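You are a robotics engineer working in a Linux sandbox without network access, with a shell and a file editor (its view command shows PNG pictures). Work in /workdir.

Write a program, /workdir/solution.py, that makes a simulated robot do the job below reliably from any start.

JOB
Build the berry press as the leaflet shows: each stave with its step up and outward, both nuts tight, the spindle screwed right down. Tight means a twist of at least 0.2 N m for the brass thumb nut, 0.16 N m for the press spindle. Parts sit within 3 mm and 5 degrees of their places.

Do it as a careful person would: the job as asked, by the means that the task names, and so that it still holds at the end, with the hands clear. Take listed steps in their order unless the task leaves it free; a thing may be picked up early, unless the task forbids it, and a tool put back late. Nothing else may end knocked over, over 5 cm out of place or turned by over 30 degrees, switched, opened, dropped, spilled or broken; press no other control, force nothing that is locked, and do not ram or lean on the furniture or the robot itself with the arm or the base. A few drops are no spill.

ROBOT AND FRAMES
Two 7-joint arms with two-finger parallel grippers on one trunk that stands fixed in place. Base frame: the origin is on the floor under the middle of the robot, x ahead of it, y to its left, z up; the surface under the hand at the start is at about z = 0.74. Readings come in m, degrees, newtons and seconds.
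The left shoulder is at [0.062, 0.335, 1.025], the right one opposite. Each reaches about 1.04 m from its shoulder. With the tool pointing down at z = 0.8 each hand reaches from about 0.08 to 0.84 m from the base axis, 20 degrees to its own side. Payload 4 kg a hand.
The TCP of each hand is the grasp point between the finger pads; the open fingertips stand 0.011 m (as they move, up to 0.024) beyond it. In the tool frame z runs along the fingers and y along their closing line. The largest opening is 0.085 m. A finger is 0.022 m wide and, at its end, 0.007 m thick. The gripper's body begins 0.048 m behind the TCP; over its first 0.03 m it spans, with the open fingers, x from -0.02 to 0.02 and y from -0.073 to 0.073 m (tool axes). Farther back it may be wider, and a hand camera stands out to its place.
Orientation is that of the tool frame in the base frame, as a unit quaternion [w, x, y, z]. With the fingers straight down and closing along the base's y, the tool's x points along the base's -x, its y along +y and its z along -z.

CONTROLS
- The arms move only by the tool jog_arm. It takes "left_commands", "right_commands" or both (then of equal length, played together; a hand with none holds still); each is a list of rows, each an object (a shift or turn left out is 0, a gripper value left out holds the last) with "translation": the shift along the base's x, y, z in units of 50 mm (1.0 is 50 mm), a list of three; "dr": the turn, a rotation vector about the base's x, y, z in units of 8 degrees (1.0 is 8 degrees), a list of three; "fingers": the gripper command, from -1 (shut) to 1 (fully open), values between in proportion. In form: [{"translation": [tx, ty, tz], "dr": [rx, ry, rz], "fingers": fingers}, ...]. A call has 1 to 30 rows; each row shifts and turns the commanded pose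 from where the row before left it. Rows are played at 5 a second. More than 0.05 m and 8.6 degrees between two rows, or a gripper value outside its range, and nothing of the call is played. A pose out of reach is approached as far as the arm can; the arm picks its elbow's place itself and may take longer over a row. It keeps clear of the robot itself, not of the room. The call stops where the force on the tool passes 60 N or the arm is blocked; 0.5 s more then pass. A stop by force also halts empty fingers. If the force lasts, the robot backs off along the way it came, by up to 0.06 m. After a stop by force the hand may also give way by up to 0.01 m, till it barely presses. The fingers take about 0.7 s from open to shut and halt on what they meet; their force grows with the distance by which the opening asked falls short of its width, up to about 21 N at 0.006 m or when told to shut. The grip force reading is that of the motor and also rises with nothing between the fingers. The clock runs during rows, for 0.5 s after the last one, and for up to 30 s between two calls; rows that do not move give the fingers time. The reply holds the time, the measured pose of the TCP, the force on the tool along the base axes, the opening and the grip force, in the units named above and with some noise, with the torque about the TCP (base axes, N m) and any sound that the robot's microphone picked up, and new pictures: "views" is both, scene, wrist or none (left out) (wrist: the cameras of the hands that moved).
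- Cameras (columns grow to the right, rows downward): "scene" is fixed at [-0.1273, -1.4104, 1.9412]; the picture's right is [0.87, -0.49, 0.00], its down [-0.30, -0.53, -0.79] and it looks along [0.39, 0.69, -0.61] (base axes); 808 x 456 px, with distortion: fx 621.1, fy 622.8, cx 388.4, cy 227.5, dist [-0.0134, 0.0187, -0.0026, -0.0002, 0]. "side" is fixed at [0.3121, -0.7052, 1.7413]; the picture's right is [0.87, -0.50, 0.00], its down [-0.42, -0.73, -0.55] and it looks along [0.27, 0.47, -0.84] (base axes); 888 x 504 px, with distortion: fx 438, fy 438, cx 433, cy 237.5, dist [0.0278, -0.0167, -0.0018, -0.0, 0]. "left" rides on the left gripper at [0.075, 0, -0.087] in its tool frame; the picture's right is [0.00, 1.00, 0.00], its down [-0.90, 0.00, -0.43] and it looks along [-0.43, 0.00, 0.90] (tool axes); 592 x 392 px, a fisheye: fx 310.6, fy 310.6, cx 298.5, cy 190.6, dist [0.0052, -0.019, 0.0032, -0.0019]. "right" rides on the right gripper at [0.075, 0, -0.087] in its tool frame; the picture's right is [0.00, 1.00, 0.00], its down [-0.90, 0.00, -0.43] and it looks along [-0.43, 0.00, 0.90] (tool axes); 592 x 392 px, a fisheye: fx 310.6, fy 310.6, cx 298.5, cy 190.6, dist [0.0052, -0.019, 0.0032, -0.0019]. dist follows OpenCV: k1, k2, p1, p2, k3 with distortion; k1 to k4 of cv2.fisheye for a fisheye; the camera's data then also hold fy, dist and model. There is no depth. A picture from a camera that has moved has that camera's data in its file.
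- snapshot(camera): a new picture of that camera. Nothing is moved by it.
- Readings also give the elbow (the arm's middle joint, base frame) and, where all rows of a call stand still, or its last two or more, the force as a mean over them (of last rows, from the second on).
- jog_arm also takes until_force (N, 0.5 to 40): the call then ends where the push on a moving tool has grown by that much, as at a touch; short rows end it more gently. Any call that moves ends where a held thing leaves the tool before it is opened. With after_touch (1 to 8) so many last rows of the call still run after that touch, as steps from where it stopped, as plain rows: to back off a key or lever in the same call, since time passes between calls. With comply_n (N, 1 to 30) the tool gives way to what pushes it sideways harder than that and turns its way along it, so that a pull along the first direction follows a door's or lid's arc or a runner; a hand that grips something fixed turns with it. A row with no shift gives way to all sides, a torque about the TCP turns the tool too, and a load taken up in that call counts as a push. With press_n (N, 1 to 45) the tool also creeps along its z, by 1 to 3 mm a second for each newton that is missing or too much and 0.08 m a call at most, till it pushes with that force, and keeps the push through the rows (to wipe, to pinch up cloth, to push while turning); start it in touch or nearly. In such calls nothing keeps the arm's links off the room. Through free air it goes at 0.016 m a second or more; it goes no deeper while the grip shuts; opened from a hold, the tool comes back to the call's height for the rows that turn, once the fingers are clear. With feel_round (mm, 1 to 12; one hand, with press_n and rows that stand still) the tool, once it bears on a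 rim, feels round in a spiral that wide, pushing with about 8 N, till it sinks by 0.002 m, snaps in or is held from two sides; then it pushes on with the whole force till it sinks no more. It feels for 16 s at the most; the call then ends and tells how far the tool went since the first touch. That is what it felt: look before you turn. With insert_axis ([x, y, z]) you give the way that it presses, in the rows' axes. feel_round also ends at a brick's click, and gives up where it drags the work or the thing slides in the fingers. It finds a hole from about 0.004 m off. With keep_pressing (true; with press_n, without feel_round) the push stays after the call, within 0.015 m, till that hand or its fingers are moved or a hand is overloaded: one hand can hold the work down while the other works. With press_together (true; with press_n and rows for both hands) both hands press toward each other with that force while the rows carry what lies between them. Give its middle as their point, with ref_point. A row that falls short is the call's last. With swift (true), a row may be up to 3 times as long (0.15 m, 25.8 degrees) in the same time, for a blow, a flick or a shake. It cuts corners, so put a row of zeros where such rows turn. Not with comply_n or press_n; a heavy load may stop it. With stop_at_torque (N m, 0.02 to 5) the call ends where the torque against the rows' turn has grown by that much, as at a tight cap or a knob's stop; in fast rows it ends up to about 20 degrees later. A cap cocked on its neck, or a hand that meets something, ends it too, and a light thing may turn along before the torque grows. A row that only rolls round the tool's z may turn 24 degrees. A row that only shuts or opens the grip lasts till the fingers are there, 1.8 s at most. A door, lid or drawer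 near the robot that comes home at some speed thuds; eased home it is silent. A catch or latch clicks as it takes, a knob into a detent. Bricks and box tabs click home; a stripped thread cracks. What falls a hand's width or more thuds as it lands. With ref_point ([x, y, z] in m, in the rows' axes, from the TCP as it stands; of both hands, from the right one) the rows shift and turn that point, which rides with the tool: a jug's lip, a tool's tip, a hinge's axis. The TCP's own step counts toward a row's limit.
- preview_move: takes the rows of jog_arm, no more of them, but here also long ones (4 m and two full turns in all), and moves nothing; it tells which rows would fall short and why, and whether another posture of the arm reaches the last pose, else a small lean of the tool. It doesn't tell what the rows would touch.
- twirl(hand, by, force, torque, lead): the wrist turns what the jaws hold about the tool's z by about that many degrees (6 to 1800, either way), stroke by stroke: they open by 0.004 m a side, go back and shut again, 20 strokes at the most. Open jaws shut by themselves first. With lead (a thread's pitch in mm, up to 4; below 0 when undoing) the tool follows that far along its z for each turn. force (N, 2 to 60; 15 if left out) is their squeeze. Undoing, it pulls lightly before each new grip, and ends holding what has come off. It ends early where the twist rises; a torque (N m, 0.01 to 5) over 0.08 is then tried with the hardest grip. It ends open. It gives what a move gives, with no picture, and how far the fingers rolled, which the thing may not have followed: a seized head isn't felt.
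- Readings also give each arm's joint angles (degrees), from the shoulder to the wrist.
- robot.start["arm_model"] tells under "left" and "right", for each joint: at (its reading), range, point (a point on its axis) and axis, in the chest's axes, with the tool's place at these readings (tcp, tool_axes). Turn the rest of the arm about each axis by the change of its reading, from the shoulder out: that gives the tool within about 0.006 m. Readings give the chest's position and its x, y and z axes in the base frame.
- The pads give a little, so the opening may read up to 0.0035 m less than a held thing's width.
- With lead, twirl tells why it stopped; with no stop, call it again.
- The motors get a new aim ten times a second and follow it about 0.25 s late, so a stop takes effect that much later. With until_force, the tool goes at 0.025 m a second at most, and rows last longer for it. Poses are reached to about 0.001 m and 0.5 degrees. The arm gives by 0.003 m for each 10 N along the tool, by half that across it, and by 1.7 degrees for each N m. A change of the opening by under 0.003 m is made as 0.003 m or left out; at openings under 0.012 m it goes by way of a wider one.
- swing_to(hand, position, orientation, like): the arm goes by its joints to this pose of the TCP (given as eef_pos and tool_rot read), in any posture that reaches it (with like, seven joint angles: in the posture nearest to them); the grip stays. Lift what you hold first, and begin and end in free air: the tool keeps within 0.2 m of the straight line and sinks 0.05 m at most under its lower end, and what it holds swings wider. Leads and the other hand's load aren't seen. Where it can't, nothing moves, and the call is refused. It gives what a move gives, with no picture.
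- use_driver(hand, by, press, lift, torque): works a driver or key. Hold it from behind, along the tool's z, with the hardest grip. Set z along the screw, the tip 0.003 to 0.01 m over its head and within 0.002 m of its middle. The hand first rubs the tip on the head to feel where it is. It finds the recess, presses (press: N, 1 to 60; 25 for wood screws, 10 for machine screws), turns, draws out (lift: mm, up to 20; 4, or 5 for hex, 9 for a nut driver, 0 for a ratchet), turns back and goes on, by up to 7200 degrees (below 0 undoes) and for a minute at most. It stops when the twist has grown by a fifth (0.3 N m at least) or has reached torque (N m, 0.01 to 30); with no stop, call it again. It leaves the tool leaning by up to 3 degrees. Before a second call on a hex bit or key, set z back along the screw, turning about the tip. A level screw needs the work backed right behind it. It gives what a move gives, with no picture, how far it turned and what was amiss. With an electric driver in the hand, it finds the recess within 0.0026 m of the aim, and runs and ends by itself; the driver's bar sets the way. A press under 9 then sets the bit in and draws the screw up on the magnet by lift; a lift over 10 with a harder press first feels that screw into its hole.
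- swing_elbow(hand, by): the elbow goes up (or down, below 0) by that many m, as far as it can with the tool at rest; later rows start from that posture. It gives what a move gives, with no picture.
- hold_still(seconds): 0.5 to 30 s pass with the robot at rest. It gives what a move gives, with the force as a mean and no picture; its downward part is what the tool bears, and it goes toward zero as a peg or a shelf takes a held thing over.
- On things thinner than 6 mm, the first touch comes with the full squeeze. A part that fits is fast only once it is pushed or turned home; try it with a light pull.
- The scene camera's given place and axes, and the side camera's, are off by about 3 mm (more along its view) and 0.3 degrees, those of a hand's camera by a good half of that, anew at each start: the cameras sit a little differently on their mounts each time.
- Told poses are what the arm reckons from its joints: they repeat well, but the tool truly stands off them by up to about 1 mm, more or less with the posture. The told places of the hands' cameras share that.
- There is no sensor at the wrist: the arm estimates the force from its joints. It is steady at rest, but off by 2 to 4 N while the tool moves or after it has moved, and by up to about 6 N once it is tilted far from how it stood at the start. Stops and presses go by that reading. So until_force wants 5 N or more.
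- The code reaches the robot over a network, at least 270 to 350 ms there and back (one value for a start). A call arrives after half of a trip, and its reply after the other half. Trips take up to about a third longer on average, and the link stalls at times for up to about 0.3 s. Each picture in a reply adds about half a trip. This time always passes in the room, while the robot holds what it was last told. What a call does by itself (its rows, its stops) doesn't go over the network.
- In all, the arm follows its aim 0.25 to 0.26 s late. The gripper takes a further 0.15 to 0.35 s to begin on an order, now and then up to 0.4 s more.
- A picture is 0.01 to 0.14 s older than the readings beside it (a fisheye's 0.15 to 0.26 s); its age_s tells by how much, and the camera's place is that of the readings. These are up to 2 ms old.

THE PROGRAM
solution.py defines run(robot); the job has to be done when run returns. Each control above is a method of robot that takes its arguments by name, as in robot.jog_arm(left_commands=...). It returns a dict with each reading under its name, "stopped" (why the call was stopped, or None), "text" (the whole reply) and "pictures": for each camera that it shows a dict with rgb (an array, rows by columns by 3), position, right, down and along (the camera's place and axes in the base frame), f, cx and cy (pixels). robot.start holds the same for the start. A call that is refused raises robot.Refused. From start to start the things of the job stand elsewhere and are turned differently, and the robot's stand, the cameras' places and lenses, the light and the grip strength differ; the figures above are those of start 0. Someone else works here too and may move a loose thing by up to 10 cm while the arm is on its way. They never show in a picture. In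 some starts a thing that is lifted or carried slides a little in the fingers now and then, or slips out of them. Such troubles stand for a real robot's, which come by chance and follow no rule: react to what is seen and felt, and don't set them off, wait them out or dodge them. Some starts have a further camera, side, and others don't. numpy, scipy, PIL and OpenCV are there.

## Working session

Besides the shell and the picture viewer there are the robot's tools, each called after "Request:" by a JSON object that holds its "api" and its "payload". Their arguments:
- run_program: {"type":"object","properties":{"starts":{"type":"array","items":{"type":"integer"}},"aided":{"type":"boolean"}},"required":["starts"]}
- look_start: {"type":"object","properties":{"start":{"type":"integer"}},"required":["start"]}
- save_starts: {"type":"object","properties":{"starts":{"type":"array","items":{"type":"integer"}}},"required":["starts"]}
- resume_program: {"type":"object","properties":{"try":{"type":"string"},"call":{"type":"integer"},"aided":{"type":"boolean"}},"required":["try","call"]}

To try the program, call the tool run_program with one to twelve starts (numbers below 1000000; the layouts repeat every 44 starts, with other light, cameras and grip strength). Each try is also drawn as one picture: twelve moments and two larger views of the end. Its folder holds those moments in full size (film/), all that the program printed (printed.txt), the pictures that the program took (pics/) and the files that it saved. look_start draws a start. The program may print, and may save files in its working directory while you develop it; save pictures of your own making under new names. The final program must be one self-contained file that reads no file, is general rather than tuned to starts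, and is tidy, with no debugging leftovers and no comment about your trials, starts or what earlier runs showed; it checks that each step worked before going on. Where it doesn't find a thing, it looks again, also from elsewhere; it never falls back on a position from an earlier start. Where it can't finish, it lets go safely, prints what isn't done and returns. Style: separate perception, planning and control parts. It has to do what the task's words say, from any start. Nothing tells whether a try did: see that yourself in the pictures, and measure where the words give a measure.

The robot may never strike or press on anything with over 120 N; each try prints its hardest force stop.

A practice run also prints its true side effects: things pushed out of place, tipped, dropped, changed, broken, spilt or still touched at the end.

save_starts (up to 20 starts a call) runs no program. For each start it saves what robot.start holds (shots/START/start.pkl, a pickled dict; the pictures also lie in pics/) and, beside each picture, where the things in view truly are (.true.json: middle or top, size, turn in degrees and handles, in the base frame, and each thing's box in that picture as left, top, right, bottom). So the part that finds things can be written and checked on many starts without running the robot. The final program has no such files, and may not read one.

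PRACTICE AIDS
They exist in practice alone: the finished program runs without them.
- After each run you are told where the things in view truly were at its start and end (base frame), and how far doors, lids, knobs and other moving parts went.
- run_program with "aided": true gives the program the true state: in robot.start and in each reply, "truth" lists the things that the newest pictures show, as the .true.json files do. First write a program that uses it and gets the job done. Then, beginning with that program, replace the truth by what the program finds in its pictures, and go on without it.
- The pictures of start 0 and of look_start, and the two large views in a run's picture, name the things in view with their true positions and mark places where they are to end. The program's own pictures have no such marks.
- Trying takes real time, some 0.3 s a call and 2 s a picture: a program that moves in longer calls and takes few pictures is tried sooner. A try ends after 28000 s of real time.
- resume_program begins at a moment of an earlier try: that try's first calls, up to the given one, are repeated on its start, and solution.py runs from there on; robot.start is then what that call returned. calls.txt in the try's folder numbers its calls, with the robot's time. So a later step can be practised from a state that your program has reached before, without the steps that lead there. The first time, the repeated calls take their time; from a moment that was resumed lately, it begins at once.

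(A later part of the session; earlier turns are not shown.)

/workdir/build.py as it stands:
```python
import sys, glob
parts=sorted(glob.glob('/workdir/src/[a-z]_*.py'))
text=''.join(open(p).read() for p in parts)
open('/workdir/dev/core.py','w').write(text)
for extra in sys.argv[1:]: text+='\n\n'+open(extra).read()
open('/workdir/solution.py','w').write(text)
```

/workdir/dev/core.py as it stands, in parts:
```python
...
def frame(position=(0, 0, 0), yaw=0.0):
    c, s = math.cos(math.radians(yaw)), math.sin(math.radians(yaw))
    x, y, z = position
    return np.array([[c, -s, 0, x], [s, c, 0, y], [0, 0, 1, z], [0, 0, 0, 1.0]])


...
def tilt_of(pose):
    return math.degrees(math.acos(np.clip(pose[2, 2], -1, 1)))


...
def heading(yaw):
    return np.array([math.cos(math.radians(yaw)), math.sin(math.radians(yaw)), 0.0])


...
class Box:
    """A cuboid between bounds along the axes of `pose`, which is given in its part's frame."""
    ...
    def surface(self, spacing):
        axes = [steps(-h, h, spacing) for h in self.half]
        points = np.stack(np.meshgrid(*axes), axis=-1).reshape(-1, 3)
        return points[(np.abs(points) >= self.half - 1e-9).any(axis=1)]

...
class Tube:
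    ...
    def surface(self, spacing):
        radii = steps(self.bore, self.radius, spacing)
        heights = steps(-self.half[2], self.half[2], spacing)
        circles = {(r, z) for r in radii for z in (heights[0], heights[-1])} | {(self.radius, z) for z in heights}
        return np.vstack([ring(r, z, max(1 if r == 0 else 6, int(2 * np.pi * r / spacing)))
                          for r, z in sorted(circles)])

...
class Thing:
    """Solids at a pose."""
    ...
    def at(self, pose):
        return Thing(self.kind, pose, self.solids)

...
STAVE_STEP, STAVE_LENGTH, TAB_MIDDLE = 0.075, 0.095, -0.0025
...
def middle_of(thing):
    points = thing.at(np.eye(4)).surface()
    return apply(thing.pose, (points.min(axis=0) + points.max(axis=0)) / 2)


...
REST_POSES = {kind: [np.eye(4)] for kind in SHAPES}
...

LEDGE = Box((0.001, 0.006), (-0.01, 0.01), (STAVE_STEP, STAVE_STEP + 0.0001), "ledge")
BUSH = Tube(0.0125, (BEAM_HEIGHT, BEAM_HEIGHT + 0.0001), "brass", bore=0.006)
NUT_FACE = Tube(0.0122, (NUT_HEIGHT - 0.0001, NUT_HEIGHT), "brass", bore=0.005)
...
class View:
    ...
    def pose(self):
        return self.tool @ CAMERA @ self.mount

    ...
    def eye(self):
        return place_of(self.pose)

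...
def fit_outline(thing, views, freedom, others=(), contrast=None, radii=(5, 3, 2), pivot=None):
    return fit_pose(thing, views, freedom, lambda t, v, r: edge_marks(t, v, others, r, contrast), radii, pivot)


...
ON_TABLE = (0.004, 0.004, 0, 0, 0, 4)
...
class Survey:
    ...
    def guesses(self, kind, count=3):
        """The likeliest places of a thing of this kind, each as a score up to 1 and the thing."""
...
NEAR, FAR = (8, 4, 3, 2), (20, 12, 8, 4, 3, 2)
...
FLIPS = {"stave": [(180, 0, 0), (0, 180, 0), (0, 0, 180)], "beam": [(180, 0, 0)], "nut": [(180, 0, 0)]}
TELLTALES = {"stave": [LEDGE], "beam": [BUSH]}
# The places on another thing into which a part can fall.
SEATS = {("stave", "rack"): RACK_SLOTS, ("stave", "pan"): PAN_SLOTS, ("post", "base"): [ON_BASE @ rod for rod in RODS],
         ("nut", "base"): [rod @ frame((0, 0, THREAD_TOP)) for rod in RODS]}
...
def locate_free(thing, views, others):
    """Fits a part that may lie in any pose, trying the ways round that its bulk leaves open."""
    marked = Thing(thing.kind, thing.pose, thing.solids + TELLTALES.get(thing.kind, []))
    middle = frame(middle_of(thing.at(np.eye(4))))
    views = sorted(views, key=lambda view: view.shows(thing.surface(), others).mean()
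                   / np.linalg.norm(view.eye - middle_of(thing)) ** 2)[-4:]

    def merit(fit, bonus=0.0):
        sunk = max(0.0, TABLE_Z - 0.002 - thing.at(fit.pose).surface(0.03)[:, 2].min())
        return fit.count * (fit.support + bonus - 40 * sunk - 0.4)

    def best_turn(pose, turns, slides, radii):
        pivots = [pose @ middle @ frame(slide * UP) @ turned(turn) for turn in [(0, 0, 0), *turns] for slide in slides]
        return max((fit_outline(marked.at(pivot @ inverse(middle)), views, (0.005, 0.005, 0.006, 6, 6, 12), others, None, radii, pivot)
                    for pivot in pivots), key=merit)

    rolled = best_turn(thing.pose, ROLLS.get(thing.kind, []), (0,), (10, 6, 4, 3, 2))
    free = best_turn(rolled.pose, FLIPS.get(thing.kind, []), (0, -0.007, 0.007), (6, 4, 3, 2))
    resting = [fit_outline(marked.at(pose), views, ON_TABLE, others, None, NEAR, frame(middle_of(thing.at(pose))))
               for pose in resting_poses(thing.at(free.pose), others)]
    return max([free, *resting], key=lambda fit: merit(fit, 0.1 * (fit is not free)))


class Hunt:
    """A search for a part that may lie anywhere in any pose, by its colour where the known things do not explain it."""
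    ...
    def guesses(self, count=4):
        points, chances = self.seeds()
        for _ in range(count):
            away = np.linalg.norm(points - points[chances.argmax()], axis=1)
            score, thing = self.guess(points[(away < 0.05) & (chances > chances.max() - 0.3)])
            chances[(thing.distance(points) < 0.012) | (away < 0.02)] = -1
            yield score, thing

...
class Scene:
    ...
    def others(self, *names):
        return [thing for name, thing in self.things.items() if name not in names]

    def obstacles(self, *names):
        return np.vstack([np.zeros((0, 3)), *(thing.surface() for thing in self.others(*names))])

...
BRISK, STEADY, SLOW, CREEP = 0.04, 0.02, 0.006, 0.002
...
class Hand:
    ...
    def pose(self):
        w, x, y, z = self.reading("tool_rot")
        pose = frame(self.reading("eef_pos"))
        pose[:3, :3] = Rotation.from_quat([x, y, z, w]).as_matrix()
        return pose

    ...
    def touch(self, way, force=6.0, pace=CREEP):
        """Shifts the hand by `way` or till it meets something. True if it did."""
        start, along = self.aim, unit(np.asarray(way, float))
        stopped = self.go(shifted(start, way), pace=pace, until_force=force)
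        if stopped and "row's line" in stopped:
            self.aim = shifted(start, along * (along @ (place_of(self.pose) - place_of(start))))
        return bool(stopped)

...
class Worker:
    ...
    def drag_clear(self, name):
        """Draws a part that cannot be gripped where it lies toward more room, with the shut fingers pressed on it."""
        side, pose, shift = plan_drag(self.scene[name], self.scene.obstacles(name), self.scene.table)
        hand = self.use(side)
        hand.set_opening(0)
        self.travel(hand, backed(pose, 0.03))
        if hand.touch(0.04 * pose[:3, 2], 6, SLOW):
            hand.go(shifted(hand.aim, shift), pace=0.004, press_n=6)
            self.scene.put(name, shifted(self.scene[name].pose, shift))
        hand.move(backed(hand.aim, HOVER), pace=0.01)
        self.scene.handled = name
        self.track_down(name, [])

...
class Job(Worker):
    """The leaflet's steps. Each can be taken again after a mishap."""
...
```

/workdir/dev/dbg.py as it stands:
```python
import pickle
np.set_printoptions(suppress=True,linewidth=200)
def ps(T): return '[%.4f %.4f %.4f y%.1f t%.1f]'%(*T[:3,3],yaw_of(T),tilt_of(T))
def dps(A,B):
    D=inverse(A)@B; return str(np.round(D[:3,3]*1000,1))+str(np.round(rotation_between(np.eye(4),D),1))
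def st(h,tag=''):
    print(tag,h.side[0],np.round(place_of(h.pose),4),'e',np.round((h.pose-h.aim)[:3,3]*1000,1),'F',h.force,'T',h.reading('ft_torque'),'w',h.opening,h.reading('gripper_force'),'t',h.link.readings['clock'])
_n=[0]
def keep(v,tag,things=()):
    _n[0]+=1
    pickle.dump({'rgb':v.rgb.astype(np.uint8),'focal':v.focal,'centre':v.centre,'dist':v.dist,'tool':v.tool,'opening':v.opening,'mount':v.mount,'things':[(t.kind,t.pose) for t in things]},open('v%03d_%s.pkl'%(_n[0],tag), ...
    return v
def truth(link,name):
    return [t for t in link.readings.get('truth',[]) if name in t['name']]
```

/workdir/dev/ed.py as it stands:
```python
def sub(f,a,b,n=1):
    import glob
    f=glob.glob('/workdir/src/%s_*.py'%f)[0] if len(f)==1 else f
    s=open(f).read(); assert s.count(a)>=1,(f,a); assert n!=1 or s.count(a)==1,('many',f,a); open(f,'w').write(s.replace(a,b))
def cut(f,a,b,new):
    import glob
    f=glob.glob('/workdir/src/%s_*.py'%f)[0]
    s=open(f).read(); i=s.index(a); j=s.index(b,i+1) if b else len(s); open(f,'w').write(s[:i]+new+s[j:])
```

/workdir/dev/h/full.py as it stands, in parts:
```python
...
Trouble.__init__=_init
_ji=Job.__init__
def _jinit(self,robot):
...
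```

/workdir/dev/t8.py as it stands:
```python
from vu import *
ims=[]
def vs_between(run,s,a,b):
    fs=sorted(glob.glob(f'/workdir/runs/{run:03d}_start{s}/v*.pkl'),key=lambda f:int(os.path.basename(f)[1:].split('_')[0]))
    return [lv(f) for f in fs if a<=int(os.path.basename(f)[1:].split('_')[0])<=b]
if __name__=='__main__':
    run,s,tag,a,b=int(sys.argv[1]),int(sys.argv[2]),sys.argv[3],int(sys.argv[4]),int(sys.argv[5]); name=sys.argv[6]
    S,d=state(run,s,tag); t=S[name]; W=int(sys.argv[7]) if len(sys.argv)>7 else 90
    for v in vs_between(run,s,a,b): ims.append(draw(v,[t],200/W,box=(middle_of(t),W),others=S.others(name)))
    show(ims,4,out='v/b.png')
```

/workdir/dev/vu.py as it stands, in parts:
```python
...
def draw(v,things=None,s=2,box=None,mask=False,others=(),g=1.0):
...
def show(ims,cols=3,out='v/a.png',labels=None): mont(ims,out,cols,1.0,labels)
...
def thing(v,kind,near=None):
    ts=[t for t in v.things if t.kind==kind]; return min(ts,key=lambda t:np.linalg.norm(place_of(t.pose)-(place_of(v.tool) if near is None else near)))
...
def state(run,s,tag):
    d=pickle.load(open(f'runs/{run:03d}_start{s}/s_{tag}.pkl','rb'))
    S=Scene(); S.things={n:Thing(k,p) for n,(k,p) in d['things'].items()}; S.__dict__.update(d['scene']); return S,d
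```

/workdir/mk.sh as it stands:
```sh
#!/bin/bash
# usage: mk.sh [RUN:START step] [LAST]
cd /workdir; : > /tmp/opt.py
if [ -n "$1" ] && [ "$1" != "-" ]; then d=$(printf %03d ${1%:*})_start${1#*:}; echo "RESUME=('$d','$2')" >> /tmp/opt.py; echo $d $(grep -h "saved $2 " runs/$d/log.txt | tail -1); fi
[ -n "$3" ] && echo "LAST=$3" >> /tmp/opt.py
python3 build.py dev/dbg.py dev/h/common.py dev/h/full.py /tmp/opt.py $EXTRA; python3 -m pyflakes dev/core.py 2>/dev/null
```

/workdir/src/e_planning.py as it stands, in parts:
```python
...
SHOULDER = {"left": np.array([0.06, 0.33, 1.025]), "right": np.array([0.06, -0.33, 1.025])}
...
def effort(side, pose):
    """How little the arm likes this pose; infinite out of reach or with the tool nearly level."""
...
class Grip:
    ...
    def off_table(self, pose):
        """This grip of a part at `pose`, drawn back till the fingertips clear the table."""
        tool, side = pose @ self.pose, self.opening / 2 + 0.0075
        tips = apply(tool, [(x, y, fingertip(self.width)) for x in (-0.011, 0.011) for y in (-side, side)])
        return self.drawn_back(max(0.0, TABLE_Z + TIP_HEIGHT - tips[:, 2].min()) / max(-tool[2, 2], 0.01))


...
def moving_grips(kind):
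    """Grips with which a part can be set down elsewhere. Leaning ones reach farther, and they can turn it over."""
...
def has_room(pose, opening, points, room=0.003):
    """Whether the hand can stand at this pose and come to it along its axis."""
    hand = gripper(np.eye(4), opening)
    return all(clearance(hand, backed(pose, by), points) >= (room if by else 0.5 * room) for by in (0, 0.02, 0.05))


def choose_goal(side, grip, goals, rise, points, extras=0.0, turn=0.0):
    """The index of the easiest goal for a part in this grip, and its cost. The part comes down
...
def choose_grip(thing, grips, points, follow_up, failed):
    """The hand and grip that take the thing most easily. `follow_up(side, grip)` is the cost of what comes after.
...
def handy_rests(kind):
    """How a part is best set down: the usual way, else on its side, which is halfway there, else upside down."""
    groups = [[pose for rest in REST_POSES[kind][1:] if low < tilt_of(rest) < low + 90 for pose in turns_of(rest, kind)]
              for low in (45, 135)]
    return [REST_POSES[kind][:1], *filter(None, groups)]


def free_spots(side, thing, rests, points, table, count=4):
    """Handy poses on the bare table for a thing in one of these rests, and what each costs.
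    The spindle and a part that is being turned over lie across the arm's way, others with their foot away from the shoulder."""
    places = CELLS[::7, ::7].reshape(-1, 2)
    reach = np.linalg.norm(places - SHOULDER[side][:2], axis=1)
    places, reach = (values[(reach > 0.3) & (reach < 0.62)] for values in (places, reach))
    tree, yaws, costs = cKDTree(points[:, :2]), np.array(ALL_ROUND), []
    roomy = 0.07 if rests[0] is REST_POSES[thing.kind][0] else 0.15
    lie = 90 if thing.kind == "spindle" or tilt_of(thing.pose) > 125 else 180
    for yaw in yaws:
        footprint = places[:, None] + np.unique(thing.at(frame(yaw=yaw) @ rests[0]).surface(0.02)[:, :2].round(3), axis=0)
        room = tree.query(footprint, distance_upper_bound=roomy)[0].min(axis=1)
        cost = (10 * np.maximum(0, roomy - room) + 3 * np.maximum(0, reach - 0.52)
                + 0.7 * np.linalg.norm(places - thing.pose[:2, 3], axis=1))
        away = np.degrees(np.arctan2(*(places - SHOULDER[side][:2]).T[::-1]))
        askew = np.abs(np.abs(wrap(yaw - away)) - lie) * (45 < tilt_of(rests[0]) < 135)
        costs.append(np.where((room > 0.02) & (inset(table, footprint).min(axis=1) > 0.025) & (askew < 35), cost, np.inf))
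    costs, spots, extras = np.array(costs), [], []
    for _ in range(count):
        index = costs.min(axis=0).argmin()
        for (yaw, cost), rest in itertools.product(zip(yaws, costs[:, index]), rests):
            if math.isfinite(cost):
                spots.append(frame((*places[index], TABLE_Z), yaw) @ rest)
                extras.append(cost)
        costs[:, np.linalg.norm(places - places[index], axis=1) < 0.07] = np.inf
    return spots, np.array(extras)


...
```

```bash
cd /workdir/dev; cat > t9.py <<'EOF'
from t8 import *
import collections
S,d=state(60,2,'r9'); t=S['stave 5'].at(frame((.4511,.6778,.746),0)@np.eye(4)); t=S['stave 5']; print(ps(t.pose)); P=S.obstacles('stave 5')
rests=handy_rests('stave')[0]; side='left'; spots,ex=free_spots(side,t,rests,P,S.table)
print(sorted({(round(float(s[0,3]),2),round(float(s[1,3]),2),round(float(e),2)) for s,e in zip(spots,ex)}))
C=collections.Counter()
for full in moving_grips('stave'):
    g=full.off_table(t.pose); T=t.pose@g.pose
    if g.give<0 or not math.isfinite(effort(side,T)): continue
    room=has_room(T,g.opening,P); e=min(effort(side,s@g.pose) for s in spots)
    C[(round(180-tilt_of(T)),round(float(T[2,0]),1),round(180-tilt_of(g.pose)),room,math.isfinite(e),math.isfinite(choose_goal(side,g,spots,0.04,P,ex)[1]))]+=1
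for k in sorted(C): print(k,C[k])
EOF
ls ../runs/060_start2/*.pkl | grep s_r | tr '\n' ' '; python3 t9.py
```

```text
../runs/060_start2/s_r10.pkl ../runs/060_start2/s_r11.pkl ../runs/060_start2/s_r12.pkl ../runs/060_start2/s_r13.pkl ../runs/060_start2/s_r14.pkl ../runs/060_start2/s_r15.pkl ../runs/060_start2/s_r16.pkl ../runs/060_start2/s_r17.pkl ../runs/060_start2/s_r18.pkl ../runs/060_start2/s_r8.pkl ../runs/060_start2/s_r9.pkl [0.4522 0.6780 0.7460 y-149.7 t90.0]
[(0.37, 0.55, 0.11), (0.39, 0.63, 0.05), (0.45, 0.68, 0.01), (0.49, 0.61, 0.05)]
(0, -0.0, 90, True, False, False) 6
(15, -0.3, 75, True, False, False) 6
(15, -0.3, 105, True, False, False) 6
(15, 0.3, 75, True, False, False) 6
(30, -0.5, 120, True, False, False) 6
(45, -0.7, 135, True, False, False) 2
```

```bash
cd /workdir/dev; cat > t9.py <<'EOF'
from t8 import *
S,d=state(59,3,'r5'); P=S['leaflet'].surface()
for kind,k in eval(sys.argv[1]):
    r=REST_POSES[kind][k]
    for reach in (0.36,0.46,0.58):
        out=[]
        for lie in (0,55,90,125,180,-125,-90,-55):
            t=Thing(kind,frame((*(SHOULDER['right']+reach*heading(-25))[:2],0.74),-25+lie)@r)
            rests=handy_rests(kind)[0]; sp=free_spots('right',t,rests,P,S.table)
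            s,g=choose_grip(t,moving_grips(kind),P,lambda s,g:choose_goal(s,g,sp[0],0.04,P,sp[1])[1] if s=='right' else math.inf,[])
            out.append('%d:%s'%(lie,'-' if s is None else '%.0f'%(180-tilt_of(t.pose@g.pose))))
        print(kind,k,reach,' '.join(out),flush=True)
EOF
(timeout 560 python3 t9.py "[('stave',1),('stave',2),('post',1)]" > /tmp/o1.txt &  timeout 560 python3 t9.py "[('nut',1),('stamp',1)]" > /tmp/o2.txt; wait); cat /tmp/o1.txt /tmp/o2.txt
```

```text
stave 1 0.36 0:45 55:45 90:45 125:45 180:- -125:45 -90:45 -55:45
stave 1 0.46 0:30 55:45 90:30 125:30 180:- -125:30 -90:30 -55:45
stave 1 0.58 0:30 55:30 90:30 125:30 180:- -125:30 -90:30 -55:30
stave 2 0.36 0:45 55:45 90:45 125:45 180:- -125:45 -90:45 -55:45
stave 2 0.46 0:30 55:45 90:30 125:30 180:- -125:30 -90:30 -55:45
stave 2 0.58 0:30 55:30 90:30 125:30 180:- -125:30 -90:30 -55:30
post 1 0.36 0:45 55:45 90:45 125:45 180:- -125:45 -90:45 -55:45
post 1 0.46 0:30 55:45 90:45 125:30 180:- -125:45 -90:45 -55:45
post 1 0.58 0:30 55:30 90:30 125:30 180:- -125:30 -90:30 -55:30
nut 1 0.36 0:45 55:45 90:52 125:52 180:- -125:52 -90:52 -55:45
nut 1 0.46 0:41 55:45 90:52 125:52 180:41 -125:52 -90:52 -55:45
nut 1 0.58 0:- 55:41 90:60 125:52 180:41 -125:52 -90:60 -55:41
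stamp 1 0.36 0:44 55:44 90:53 125:53 180:- -125:53 -90:53 -55:44
stamp 1 0.46 0:44 55:44 90:53 125:53 180:- -125:53 -90:53 -55:44
stamp 1 0.58 0:- 55:53 90:44 125:65 180:- -125:65 -90:44 -55:53
```

```bash
cd /workdir/dev; cat > /tmp/e1.py <<'EOF'
from ed import *
sub('e','''    lie = 90 if thing.kind == "spindle" or tilt_of(thing.pose) > 125 else 180
''','')
sub('e',''' - lie)''',''' - 90)''')
sub('e','''    The spindle and a part that is being turned over lie across the arm's way, others with their foot away from the shoulder."""''','''    A part on its side lies across the arm's way, so that the hand can lean toward either end of it."""''')
EOF
PYTHONPATH=$PYTHONPATH:. python3 /tmp/e1.py; cd ..; python3 build.py; cd dev; cat > t9.py <<'EOF'
from t8 import *
S,d=state(59,2,'r7'); name='stave 5'
fo=core.fit_outline
def spy(th,*a,**k):
    f=fo(th,*a,**k); print('  ',ps(th.pose),'->',ps(f.pose),'%.2f'%f.support,f.count, 'REST' if a[1] is ON_TABLE else ''); return f
true=S[name]; ims=[]
for a,b in ((450,458),(499,508)):
    vs=vs_between(60,2,a,b); core.fit_outline=spy
    h=Hunt(vs,'stave',S.others(name),S.table); sc,g=max(h.guesses(),key=lambda p:p[0]); print(len(vs),sc,ps(g.pose))
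    f=locate_free(g,vs,S.others(name)); core.fit_outline=fo
    t=fo(true,vs,ON_TABLE,S.others(name),None,NEAR,frame(middle_of(true))); print('true',ps(t.pose),t.support,t.count)
    ims+=[draw(v,[true.at(t.pose)],3,box=(middle_of(true),70,45),others=S.others(name),g=0.6) for v in vs]
show(ims,3,out='v/b.png')
EOF
python3 t9.py
```

```text
3 0.49050146609544754 [0.5369 -0.3592 0.7529 y5.6 t92.9]
   [0.5369 -0.3592 0.7529 y5.6 t92.9] -> [0.5363 -0.3595 0.7542 y7.4 t90.2] 0.42 436 
   [0.5369 -0.3592 0.7529 y0.0 t92.9] -> [0.5371 -0.3607 0.7514 y7.1 t90.7] 0.52 432 
   [0.5369 -0.3592 0.7529 y-166.2 t92.9] -> [0.5352 -0.3651 0.7419 y-167.7 t91.1] 0.72 409 
   [0.5369 -0.3592 0.7529 y-172.0 t92.9] -> [0.5353 -0.3633 0.7417 y-172.7 t89.7] 0.52 412 
   [0.5371 -0.3607 0.7514 y7.1 t90.7] -> [0.5371 -0.3607 0.7513 y7.2 t90.6] 0.52 433 
   [0.5381 -0.3677 0.7514 y7.1 t90.7] -> [0.5383 -0.3689 0.7515 y7.2 t90.5] 0.56 428 
   [0.5362 -0.3538 0.7513 y7.1 t90.7] -> [0.5364 -0.3543 0.7516 y6.8 t91.3] 0.50 427 
   [0.5241 -0.2666 0.7502 y7.1 t89.3] -> [0.5240 -0.2665 0.7500 y6.9 t88.9] 0.52 431 
   [0.5251 -0.2735 0.7503 y7.1 t89.3] -> [0.5251 -0.2746 0.7501 y6.9 t88.9] 0.55 431 
   [0.5232 -0.2597 0.7501 y7.1 t89.3] -> [0.5231 -0.2603 0.7499 y7.0 t89.0] 0.46 428 
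   [0.5241 -0.2666 0.7502 y-172.9 t89.3] -> [0.5248 -0.2693 0.7508 y-172.2 t90.5] 0.47 463 
   [0.5251 -0.2735 0.7503 y-172.9 t89.3] -> [0.5256 -0.2754 0.7508 y-172.1 t90.7] 0.52 463 
   [0.5232 -0.2597 0.7501 y-172.9 t89.3] -> [0.5236 -0.2604 0.7507 y-172.3 t90.5] 0.42 462 
   [0.5371 -0.3607 0.7514 y-172.9 t90.7] -> [0.5372 -0.3606 0.7516 y-173.2 t91.2] 0.51 456 
   [0.5381 -0.3677 0.7514 y-172.9 t90.7] -> [0.5384 -0.3688 0.7517 y-173.0 t91.1] 0.53 456 
   [0.5362 -0.3538 0.7513 y-172.9 t90.7] -> [0.5358 -0.3512 0.7512 y-172.8 t90.6] 0.49 453 
   [0.5401 -0.3686 0.7460 y100.0 t90.0] -> [0.5388 -0.3698 0.7460 y98.7 t90.0] 0.40 408 REST
   [0.5236 -0.2751 0.7460 y-80.0 t90.0] -> [0.5252 -0.2757 0.7460 y-82.4 t90.0] 0.28 424 REST
   [0.5236 -0.2751 0.7500 y10.0 t90.0] -> [0.5274 -0.2753 0.7500 y7.9 t90.0] 0.46 453 REST
   [0.5401 -0.3686 0.7500 y-170.0 t90.0] -> [0.5408 -0.3692 0.7500 y-169.5 t90.0] 0.31 430 REST
   [0.5277 -0.2745 0.7460 y31.6 t90.0] -> [0.5271 -0.2768 0.7460 y32.4 t90.0] 0.43 475 REST
   [0.5360 -0.3691 0.7460 y-148.4 t90.0] -> [0.5391 -0.3682 0.7460 y-143.9 t90.0] 0.36 470 REST
   [0.5401 -0.3686 0.7500 y10.0 t90.0] -> [0.5399 -0.3693 0.7500 y7.3 t90.0] 0.44 457 REST
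   [0.5236 -0.2751 0.7500 y-170.0 t90.0] -> [0.5276 -0.2751 0.7500 y-172.6 t90.0] 0.46 431 REST
true [0.5389 -0.3697 0.7460 y98.7 t90.0] 0.4371859296482412 398
3 0.4789873851339022 [0.5370 -0.3592 0.7534 y6.3 t92.0]
   [0.5370 -0.3592 0.7534 y6.3 t92.0] -> [0.5369 -0.3595 0.7547 y7.5 t90.0] 0.44 430 
   [0.5370 -0.3592 0.7534 y2.9 t92.0] -> [0.5375 -0.3629 0.7516 y7.1 t90.6] 0.54 430 
   [0.5370 -0.3592 0.7534 y-167.3 t92.0] -> [0.5356 -0.3681 0.7413 y-173.2 t89.9] 0.75 406 
   [0.5370 -0.3592 0.7534 y-172.0 t92.0] -> [0.5364 -0.3643 0.7468 y-173.5 t87.8] 0.47 428 
   [0.5356 -0.3681 0.7413 y-173.2 t89.9] -> [0.5358 -0.3703 0.7412 y-174.3 t89.6] 0.77 407 
   [0.5365 -0.3751 0.7413 y-173.2 t89.9] -> [0.5360 -0.3720 0.7409 y-175.4 t89.4] 0.78 405 
   [0.5347 -0.3612 0.7413 y-173.2 t89.9] -> [0.5353 -0.3650 0.7420 y-166.9 t91.2] 0.78 410 
   [0.5232 -0.2739 0.7415 y-173.2 t90.1] -> [0.5236 -0.2761 0.7419 y-174.4 t90.4] 0.78 420 
   [0.5241 -0.2809 0.7415 y-173.2 t90.1] -> [0.5241 -0.2802 0.7420 y-178.2 t91.2] 0.78 404 
   [0.5223 -0.2670 0.7415 y-173.2 t90.1] -> [0.5227 -0.2714 0.7404 y-168.6 t89.2] 0.75 418 
   [0.5232 -0.2739 0.7415 y6.8 t90.1] -> [0.5233 -0.2756 0.7412 y10.2 t89.4] 0.71 460 
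   [0.5241 -0.2809 0.7415 y6.8 t90.1] -> [0.5237 -0.2809 0.7391 y20.7 t86.9] 0.69 469 
   [0.5223 -0.2670 0.7415 y6.8 t90.1] -> [0.5224 -0.2706 0.7397 y15.3 t88.3] 0.65 477 
   [0.5356 -0.3681 0.7413 y6.8 t89.9] -> [0.5358 -0.3699 0.7412 y5.0 t89.5] 0.68 461 
   [0.5365 -0.3751 0.7413 y6.8 t89.9] -> [0.5360 -0.3739 0.7400 y-1.2 t88.1] 0.69 459 
   [0.5347 -0.3612 0.7413 y6.8 t89.9] -> [0.5347 -0.3638 0.7401 y-0.0 t88.4] 0.66 460 
   [0.5215 -0.2764 0.7460 y-80.0 t90.0] -> [0.5242 -0.2751 0.7460 y-81.7 t90.0] 0.35 424 REST
   [0.5380 -0.3699 0.7460 y100.0 t90.0] -> [0.5391 -0.3705 0.7460 y98.7 t90.0] 0.48 410 REST
   [0.5215 -0.2764 0.7460 y36.6 t90.0] -> [0.5259 -0.2766 0.7460 y33.0 t90.0] 0.36 473 REST
   [0.5380 -0.3699 0.7460 y-143.4 t90.0] -> [0.5390 -0.3681 0.7460 y-143.9 t90.0] 0.43 470 REST
true [0.5393 -0.3706 0.7460 y98.6 t90.0] 0.5188916876574308 397
```

View /workdir/v/b.png

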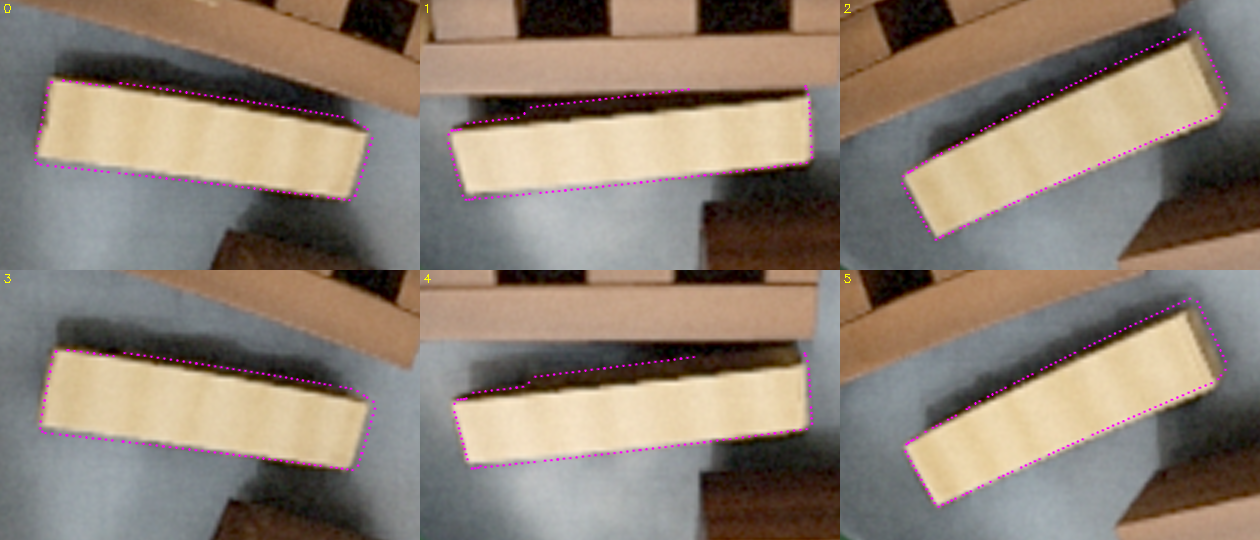

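```bash
cd /workdir/dev; cat > /tmp/e1.py <<'EOF'
from ed import *
sub('b','''LEDGE = Box((0.001, 0.006), (-0.01, 0.01), (STAVE_STEP, STAVE_STEP + 0.0001), "ledge")
''','''STAVE_FACES = [Box((0.001, 0.006), (-0.01, 0.01), (STAVE_STEP, STAVE_STEP + 0.0001), "ledge"),
               Box((0.006, 0.0061), (-0.01, 0.01), (0, STAVE_STEP), "front"),
               Box((-0.0061, -0.006), (-0.01, 0.01), (0, STAVE_LENGTH), "back")]
''')
sub('d','"stave": [LEDGE]','"stave": STAVE_FACES')
EOF
PYTHONPATH=$PYTHONPATH:. python3 /tmp/e1.py; cd ..; python3 build.py; cd dev; python3 t9.py | awk '/REST|true|^3/ || NR%24<6' | cut -c44-; cat t2.py | head -30
```

```text
9 y5.6 t92.9]
.5370 -0.3604 0.7516 y4.3 t94.9] 0.47 943 
.5372 -0.3608 0.7514 y7.2 t90.7] 0.46 968 
 [0.5351 -0.3652 0.7418 y-167.5 t91.1] 0.71 945 
 [0.5373 -0.3600 0.7569 y-168.2 t101.0] 0.34 957 
0.5388 -0.3696 0.7460 y97.4 t90.0] 0.54 933 REST
[0.5266 -0.2765 0.7460 y-82.5 t90.0] 0.53 963 REST
 [0.5394 -0.3695 0.7460 y-143.9 t90.0] 0.40 979 REST
0.5270 -0.2769 0.7460 y32.6 t90.0] 0.45 991 REST
4371859296482412 398
 y6.3 t92.0]
.5368 -0.3596 0.7544 y7.5 t89.8] 0.44 895 
.5373 -0.3622 0.7514 y7.4 t90.2] 0.46 961 
 [0.5355 -0.3680 0.7413 y-172.4 t90.0] 0.76 939 
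 [0.5383 -0.3623 0.7582 y-172.0 t90.7] 0.41 990 
 [0.5358 -0.3704 0.7410 y-175.6 t89.4] 0.74 935 
 [0.5358 -0.3706 0.7408 y-176.4 t89.2] 0.74 932 
[0.5266 -0.2762 0.7460 y-82.5 t90.0] 0.54 957 REST
[0.5389 -0.3701 0.7460 y97.5 t90.0] 0.61 932 REST
0.5269 -0.2765 0.7460 y32.7 t90.0] 0.48 984 REST
 [0.5392 -0.3692 0.7460 y-144.3 t90.0] 0.43 975 REST
5188916876574308 397
from vu import *
import re,time,ast
NM={'pan':'juice pan','hoop':'green hoop','stamp':'press stamp','post':'press post','stave':'basket stave'}
def case(run,s):
    L=open(f'runs/{run:03d}_start{s}/log.txt').read()
    T=ast.literal_eval(re.findall(r'TRUTH (.*)',L)[-1]); n=int(re.findall(r'\[(\d+)\] survey',L)[-1])
    vs=sviews(run,s,n); d=pickle.load(open(f'runs/{run:03d}_start{s}/s_data.pkl','rb'))
    return vs,[t for t in vs[-1].things],d['scene']['table'],T,re.findall(r'DROP (\w+)',L),[int(n) for n in re.findall(r'\[(\d+)\] LOOKED',L)]
def centre(t): p=t.surface(); q=apply(inverse(t.pose),p); return apply(t.pose,(q.min(axis=0)+q.max(axis=0))/2)
def vs_truth(t,T):
    c=centre(t); C=[x for x in T if x[0]==NM.get(t.kind)]
    if not C: return str(np.round(c,3))+' t%.0f'%tilt_of(t.pose)
    x=min(C,key=lambda x:np.linalg.norm(c-x[1])); return 'e%.0f z%.0f t%.0f/%d'%(1000*np.linalg.norm(c-x[1]),1000*(x[1][2]-0.74),tilt_of(t.pose),x[3])

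if __name__=='__main__':
  run=int(sys.argv[1])
  for s in [int(a) for a in sys.argv[2:]]:
    vs,known,table,T,drops,ns=case(run,s); t0=time.time(); out=[]; F=[]; vs=vs+[at(run,ns[2 if run==57 else -1]-k,s) for k in (0,2,4)]
    for kind in drops:
        H=Hunt(vs,kind,known+F,table); t=H.find()
        out.append('%s %s %s'%(kind,'',vs_truth(t,T) if t else 'NONE'))
        if t: F.append(t)
    pickle.dump([(t.kind,t.pose) for t in F],open(f'/tmp/f{run}_{s}.pkl','wb'))
    print(s,'%.0fs'%(time.time()-t0),*out,sep='\n   ')
```

```bash
cd /workdir/dev; cat > t9.py <<'EOF'
from t8 import *
S,d=state(59,2,'r7'); name='stave 5'
true=S[name]; ims=[]
vs=vs_between(60,2,499,508); O=S.others(name)
m=Thing('stave',true.pose,true.solids+STAVE_FACES)
for fr in (ON_TABLE,(0.005,0.005,0.006,6,6,12)):
    f=fit_outline(m,vs,fr,O,None,NEAR,frame(middle_of(true))); print(np.round(f.pose[:3],3),f.support)
    ims+=[draw(v,[m.at(f.pose)],3,box=(middle_of(true),70,45),others=O,g=0.6) for v in vs]
for v in vs:
    f=fit_outline(m,[v],ON_TABLE,O,None,NEAR,frame(middle_of(true))); print(v.eye.round(3),ps(f.pose),f.support)
    for n in ('rack','block'):
        f=fit_outline(S[n],[v],ON_TABLE,S.others(n),None,NEAR); print('    ',n,ps(f.pose),'%.2f'%f.support)
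print(dps(np.eye(4),d['hands']['right']['mount']))
show(ims,3,out='v/b.png')
EOF
python3 t9.py; grep mount ../runs/059_start2/log.txt
```

```text
[[-0.    -0.992 -0.13   0.539]
 [ 0.    -0.13   0.992 -0.37 ]
 [-1.     0.     0.     0.746]] 0.5853920515574651
[[-0.211 -0.969 -0.128  0.536]
 [-0.017 -0.127  0.992 -0.37 ]
 [-0.977  0.212  0.01   0.741]] 0.7292110874200426
[ 0.579 -0.204  0.964] [0.5389 -0.3692 0.7460 y97.5 t90.0] 0.6837060702875399
     rack [0.5986 -0.2616 0.7400 y-178.8 t0.0] 0.33
     block [0.4766 -0.3744 0.7400 y0.4 t0.0] 0.87
[ 0.661 -0.323  0.965] [0.5389 -0.3695 0.7460 y97.5 t90.0] 0.8338983050847457
     rack [0.6010 -0.2598 0.7400 y-175.3 t0.0] 0.25
     block [0.4763 -0.3748 0.7400 y0.2 t0.0] 0.77
[ 0.582 -0.445  0.964] [0.5379 -0.3705 0.7460 y97.6 t90.0] 0.6417445482866043
     rack [0.6058 -0.2608 0.7400 y-178.9 t0.0] 0.89
     block [0.4751 -0.3758 0.7400 y0.7 t0.0] 0.81
[ 0.9 -0.4  1. ][0. 0. 0.]
[37] mount [-0.   3.1 -0.7][-0.1  0.  -0. ] [0.6734 0.2573 0.7400 y-167.5 t0.0]
[45] mount [ 1.   0.1 -0.4][-0.  0.  0.] [0.6733 0.2567 0.7400 y-167.4 t0.0]
[189] mount [-0.1  2.8  0.1][-0.1 -0.   0. ] [0.4519 0.0195 0.7680 y174.6 t0.0]
[198] mount [ 0.9 -0.4  1. ][0. 0. 0.] [0.4519 0.0198 0.7680 y174.8 t0.0]
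```

View /workdir/v/b.png

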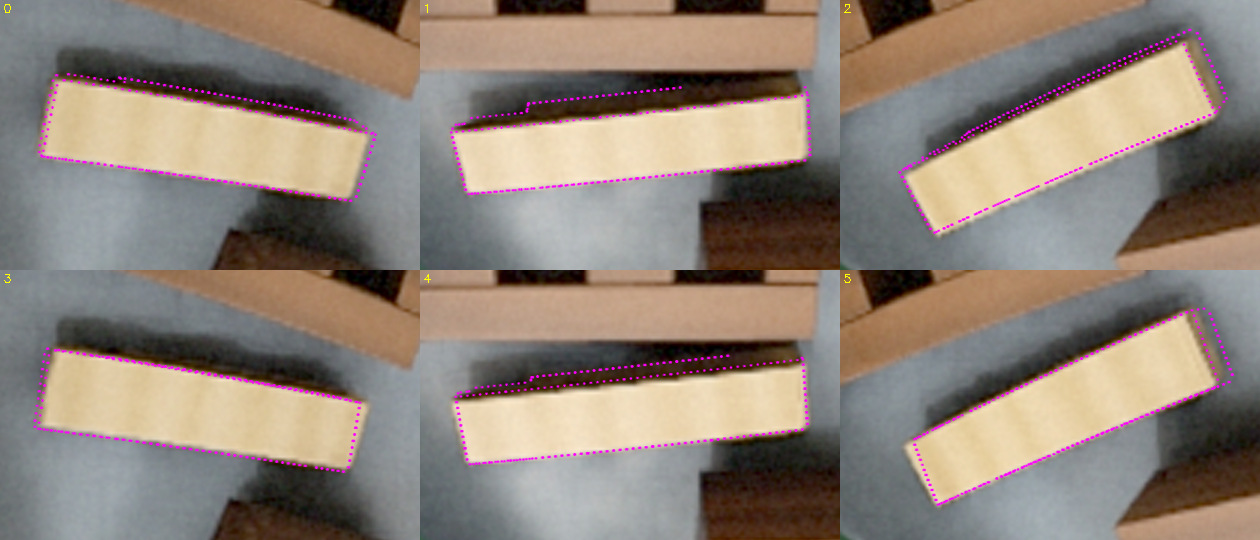

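```bash
cd /workdir/dev; cat > /tmp/e1.py <<'EOF'
from ed import *
sub('d','0.1 * (fit is not free)','0.15 * (fit is not free)')
sub('g','hand.touch(0.04 * pose[:3, 2], 6, SLOW)','hand.touch(0.045 * pose[:3, 2], 6, SLOW)')
sub('/workdir/dev/h/full.py',"_ji=Job.__init__","""_pe=Job.persist
def persist(self,step):
    global ATTEMPTS
    ATTEMPTS=globals().get('TRIES',8); return _pe(self,step)
Job.persist=persist
_ji=Job.__init__""")
EOF
PYTHONPATH=$PYTHONPATH:. python3 /tmp/e1.py; cd ..; python3 build.py; cd dev; python3 t8.py 60 2 r8 487 495 "beam" 200
```

```text
(no output)
```

View /workdir/v/b.png

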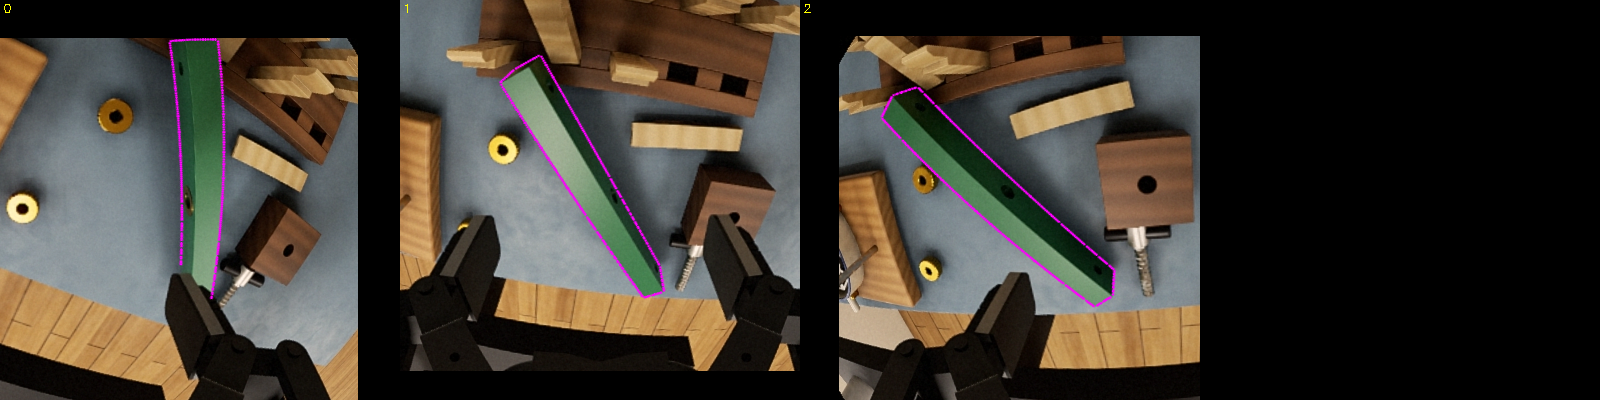

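```bash
cd /workdir
cp -r src /tmp/src_061; ./mk.sh
```

```text
(no output)
```

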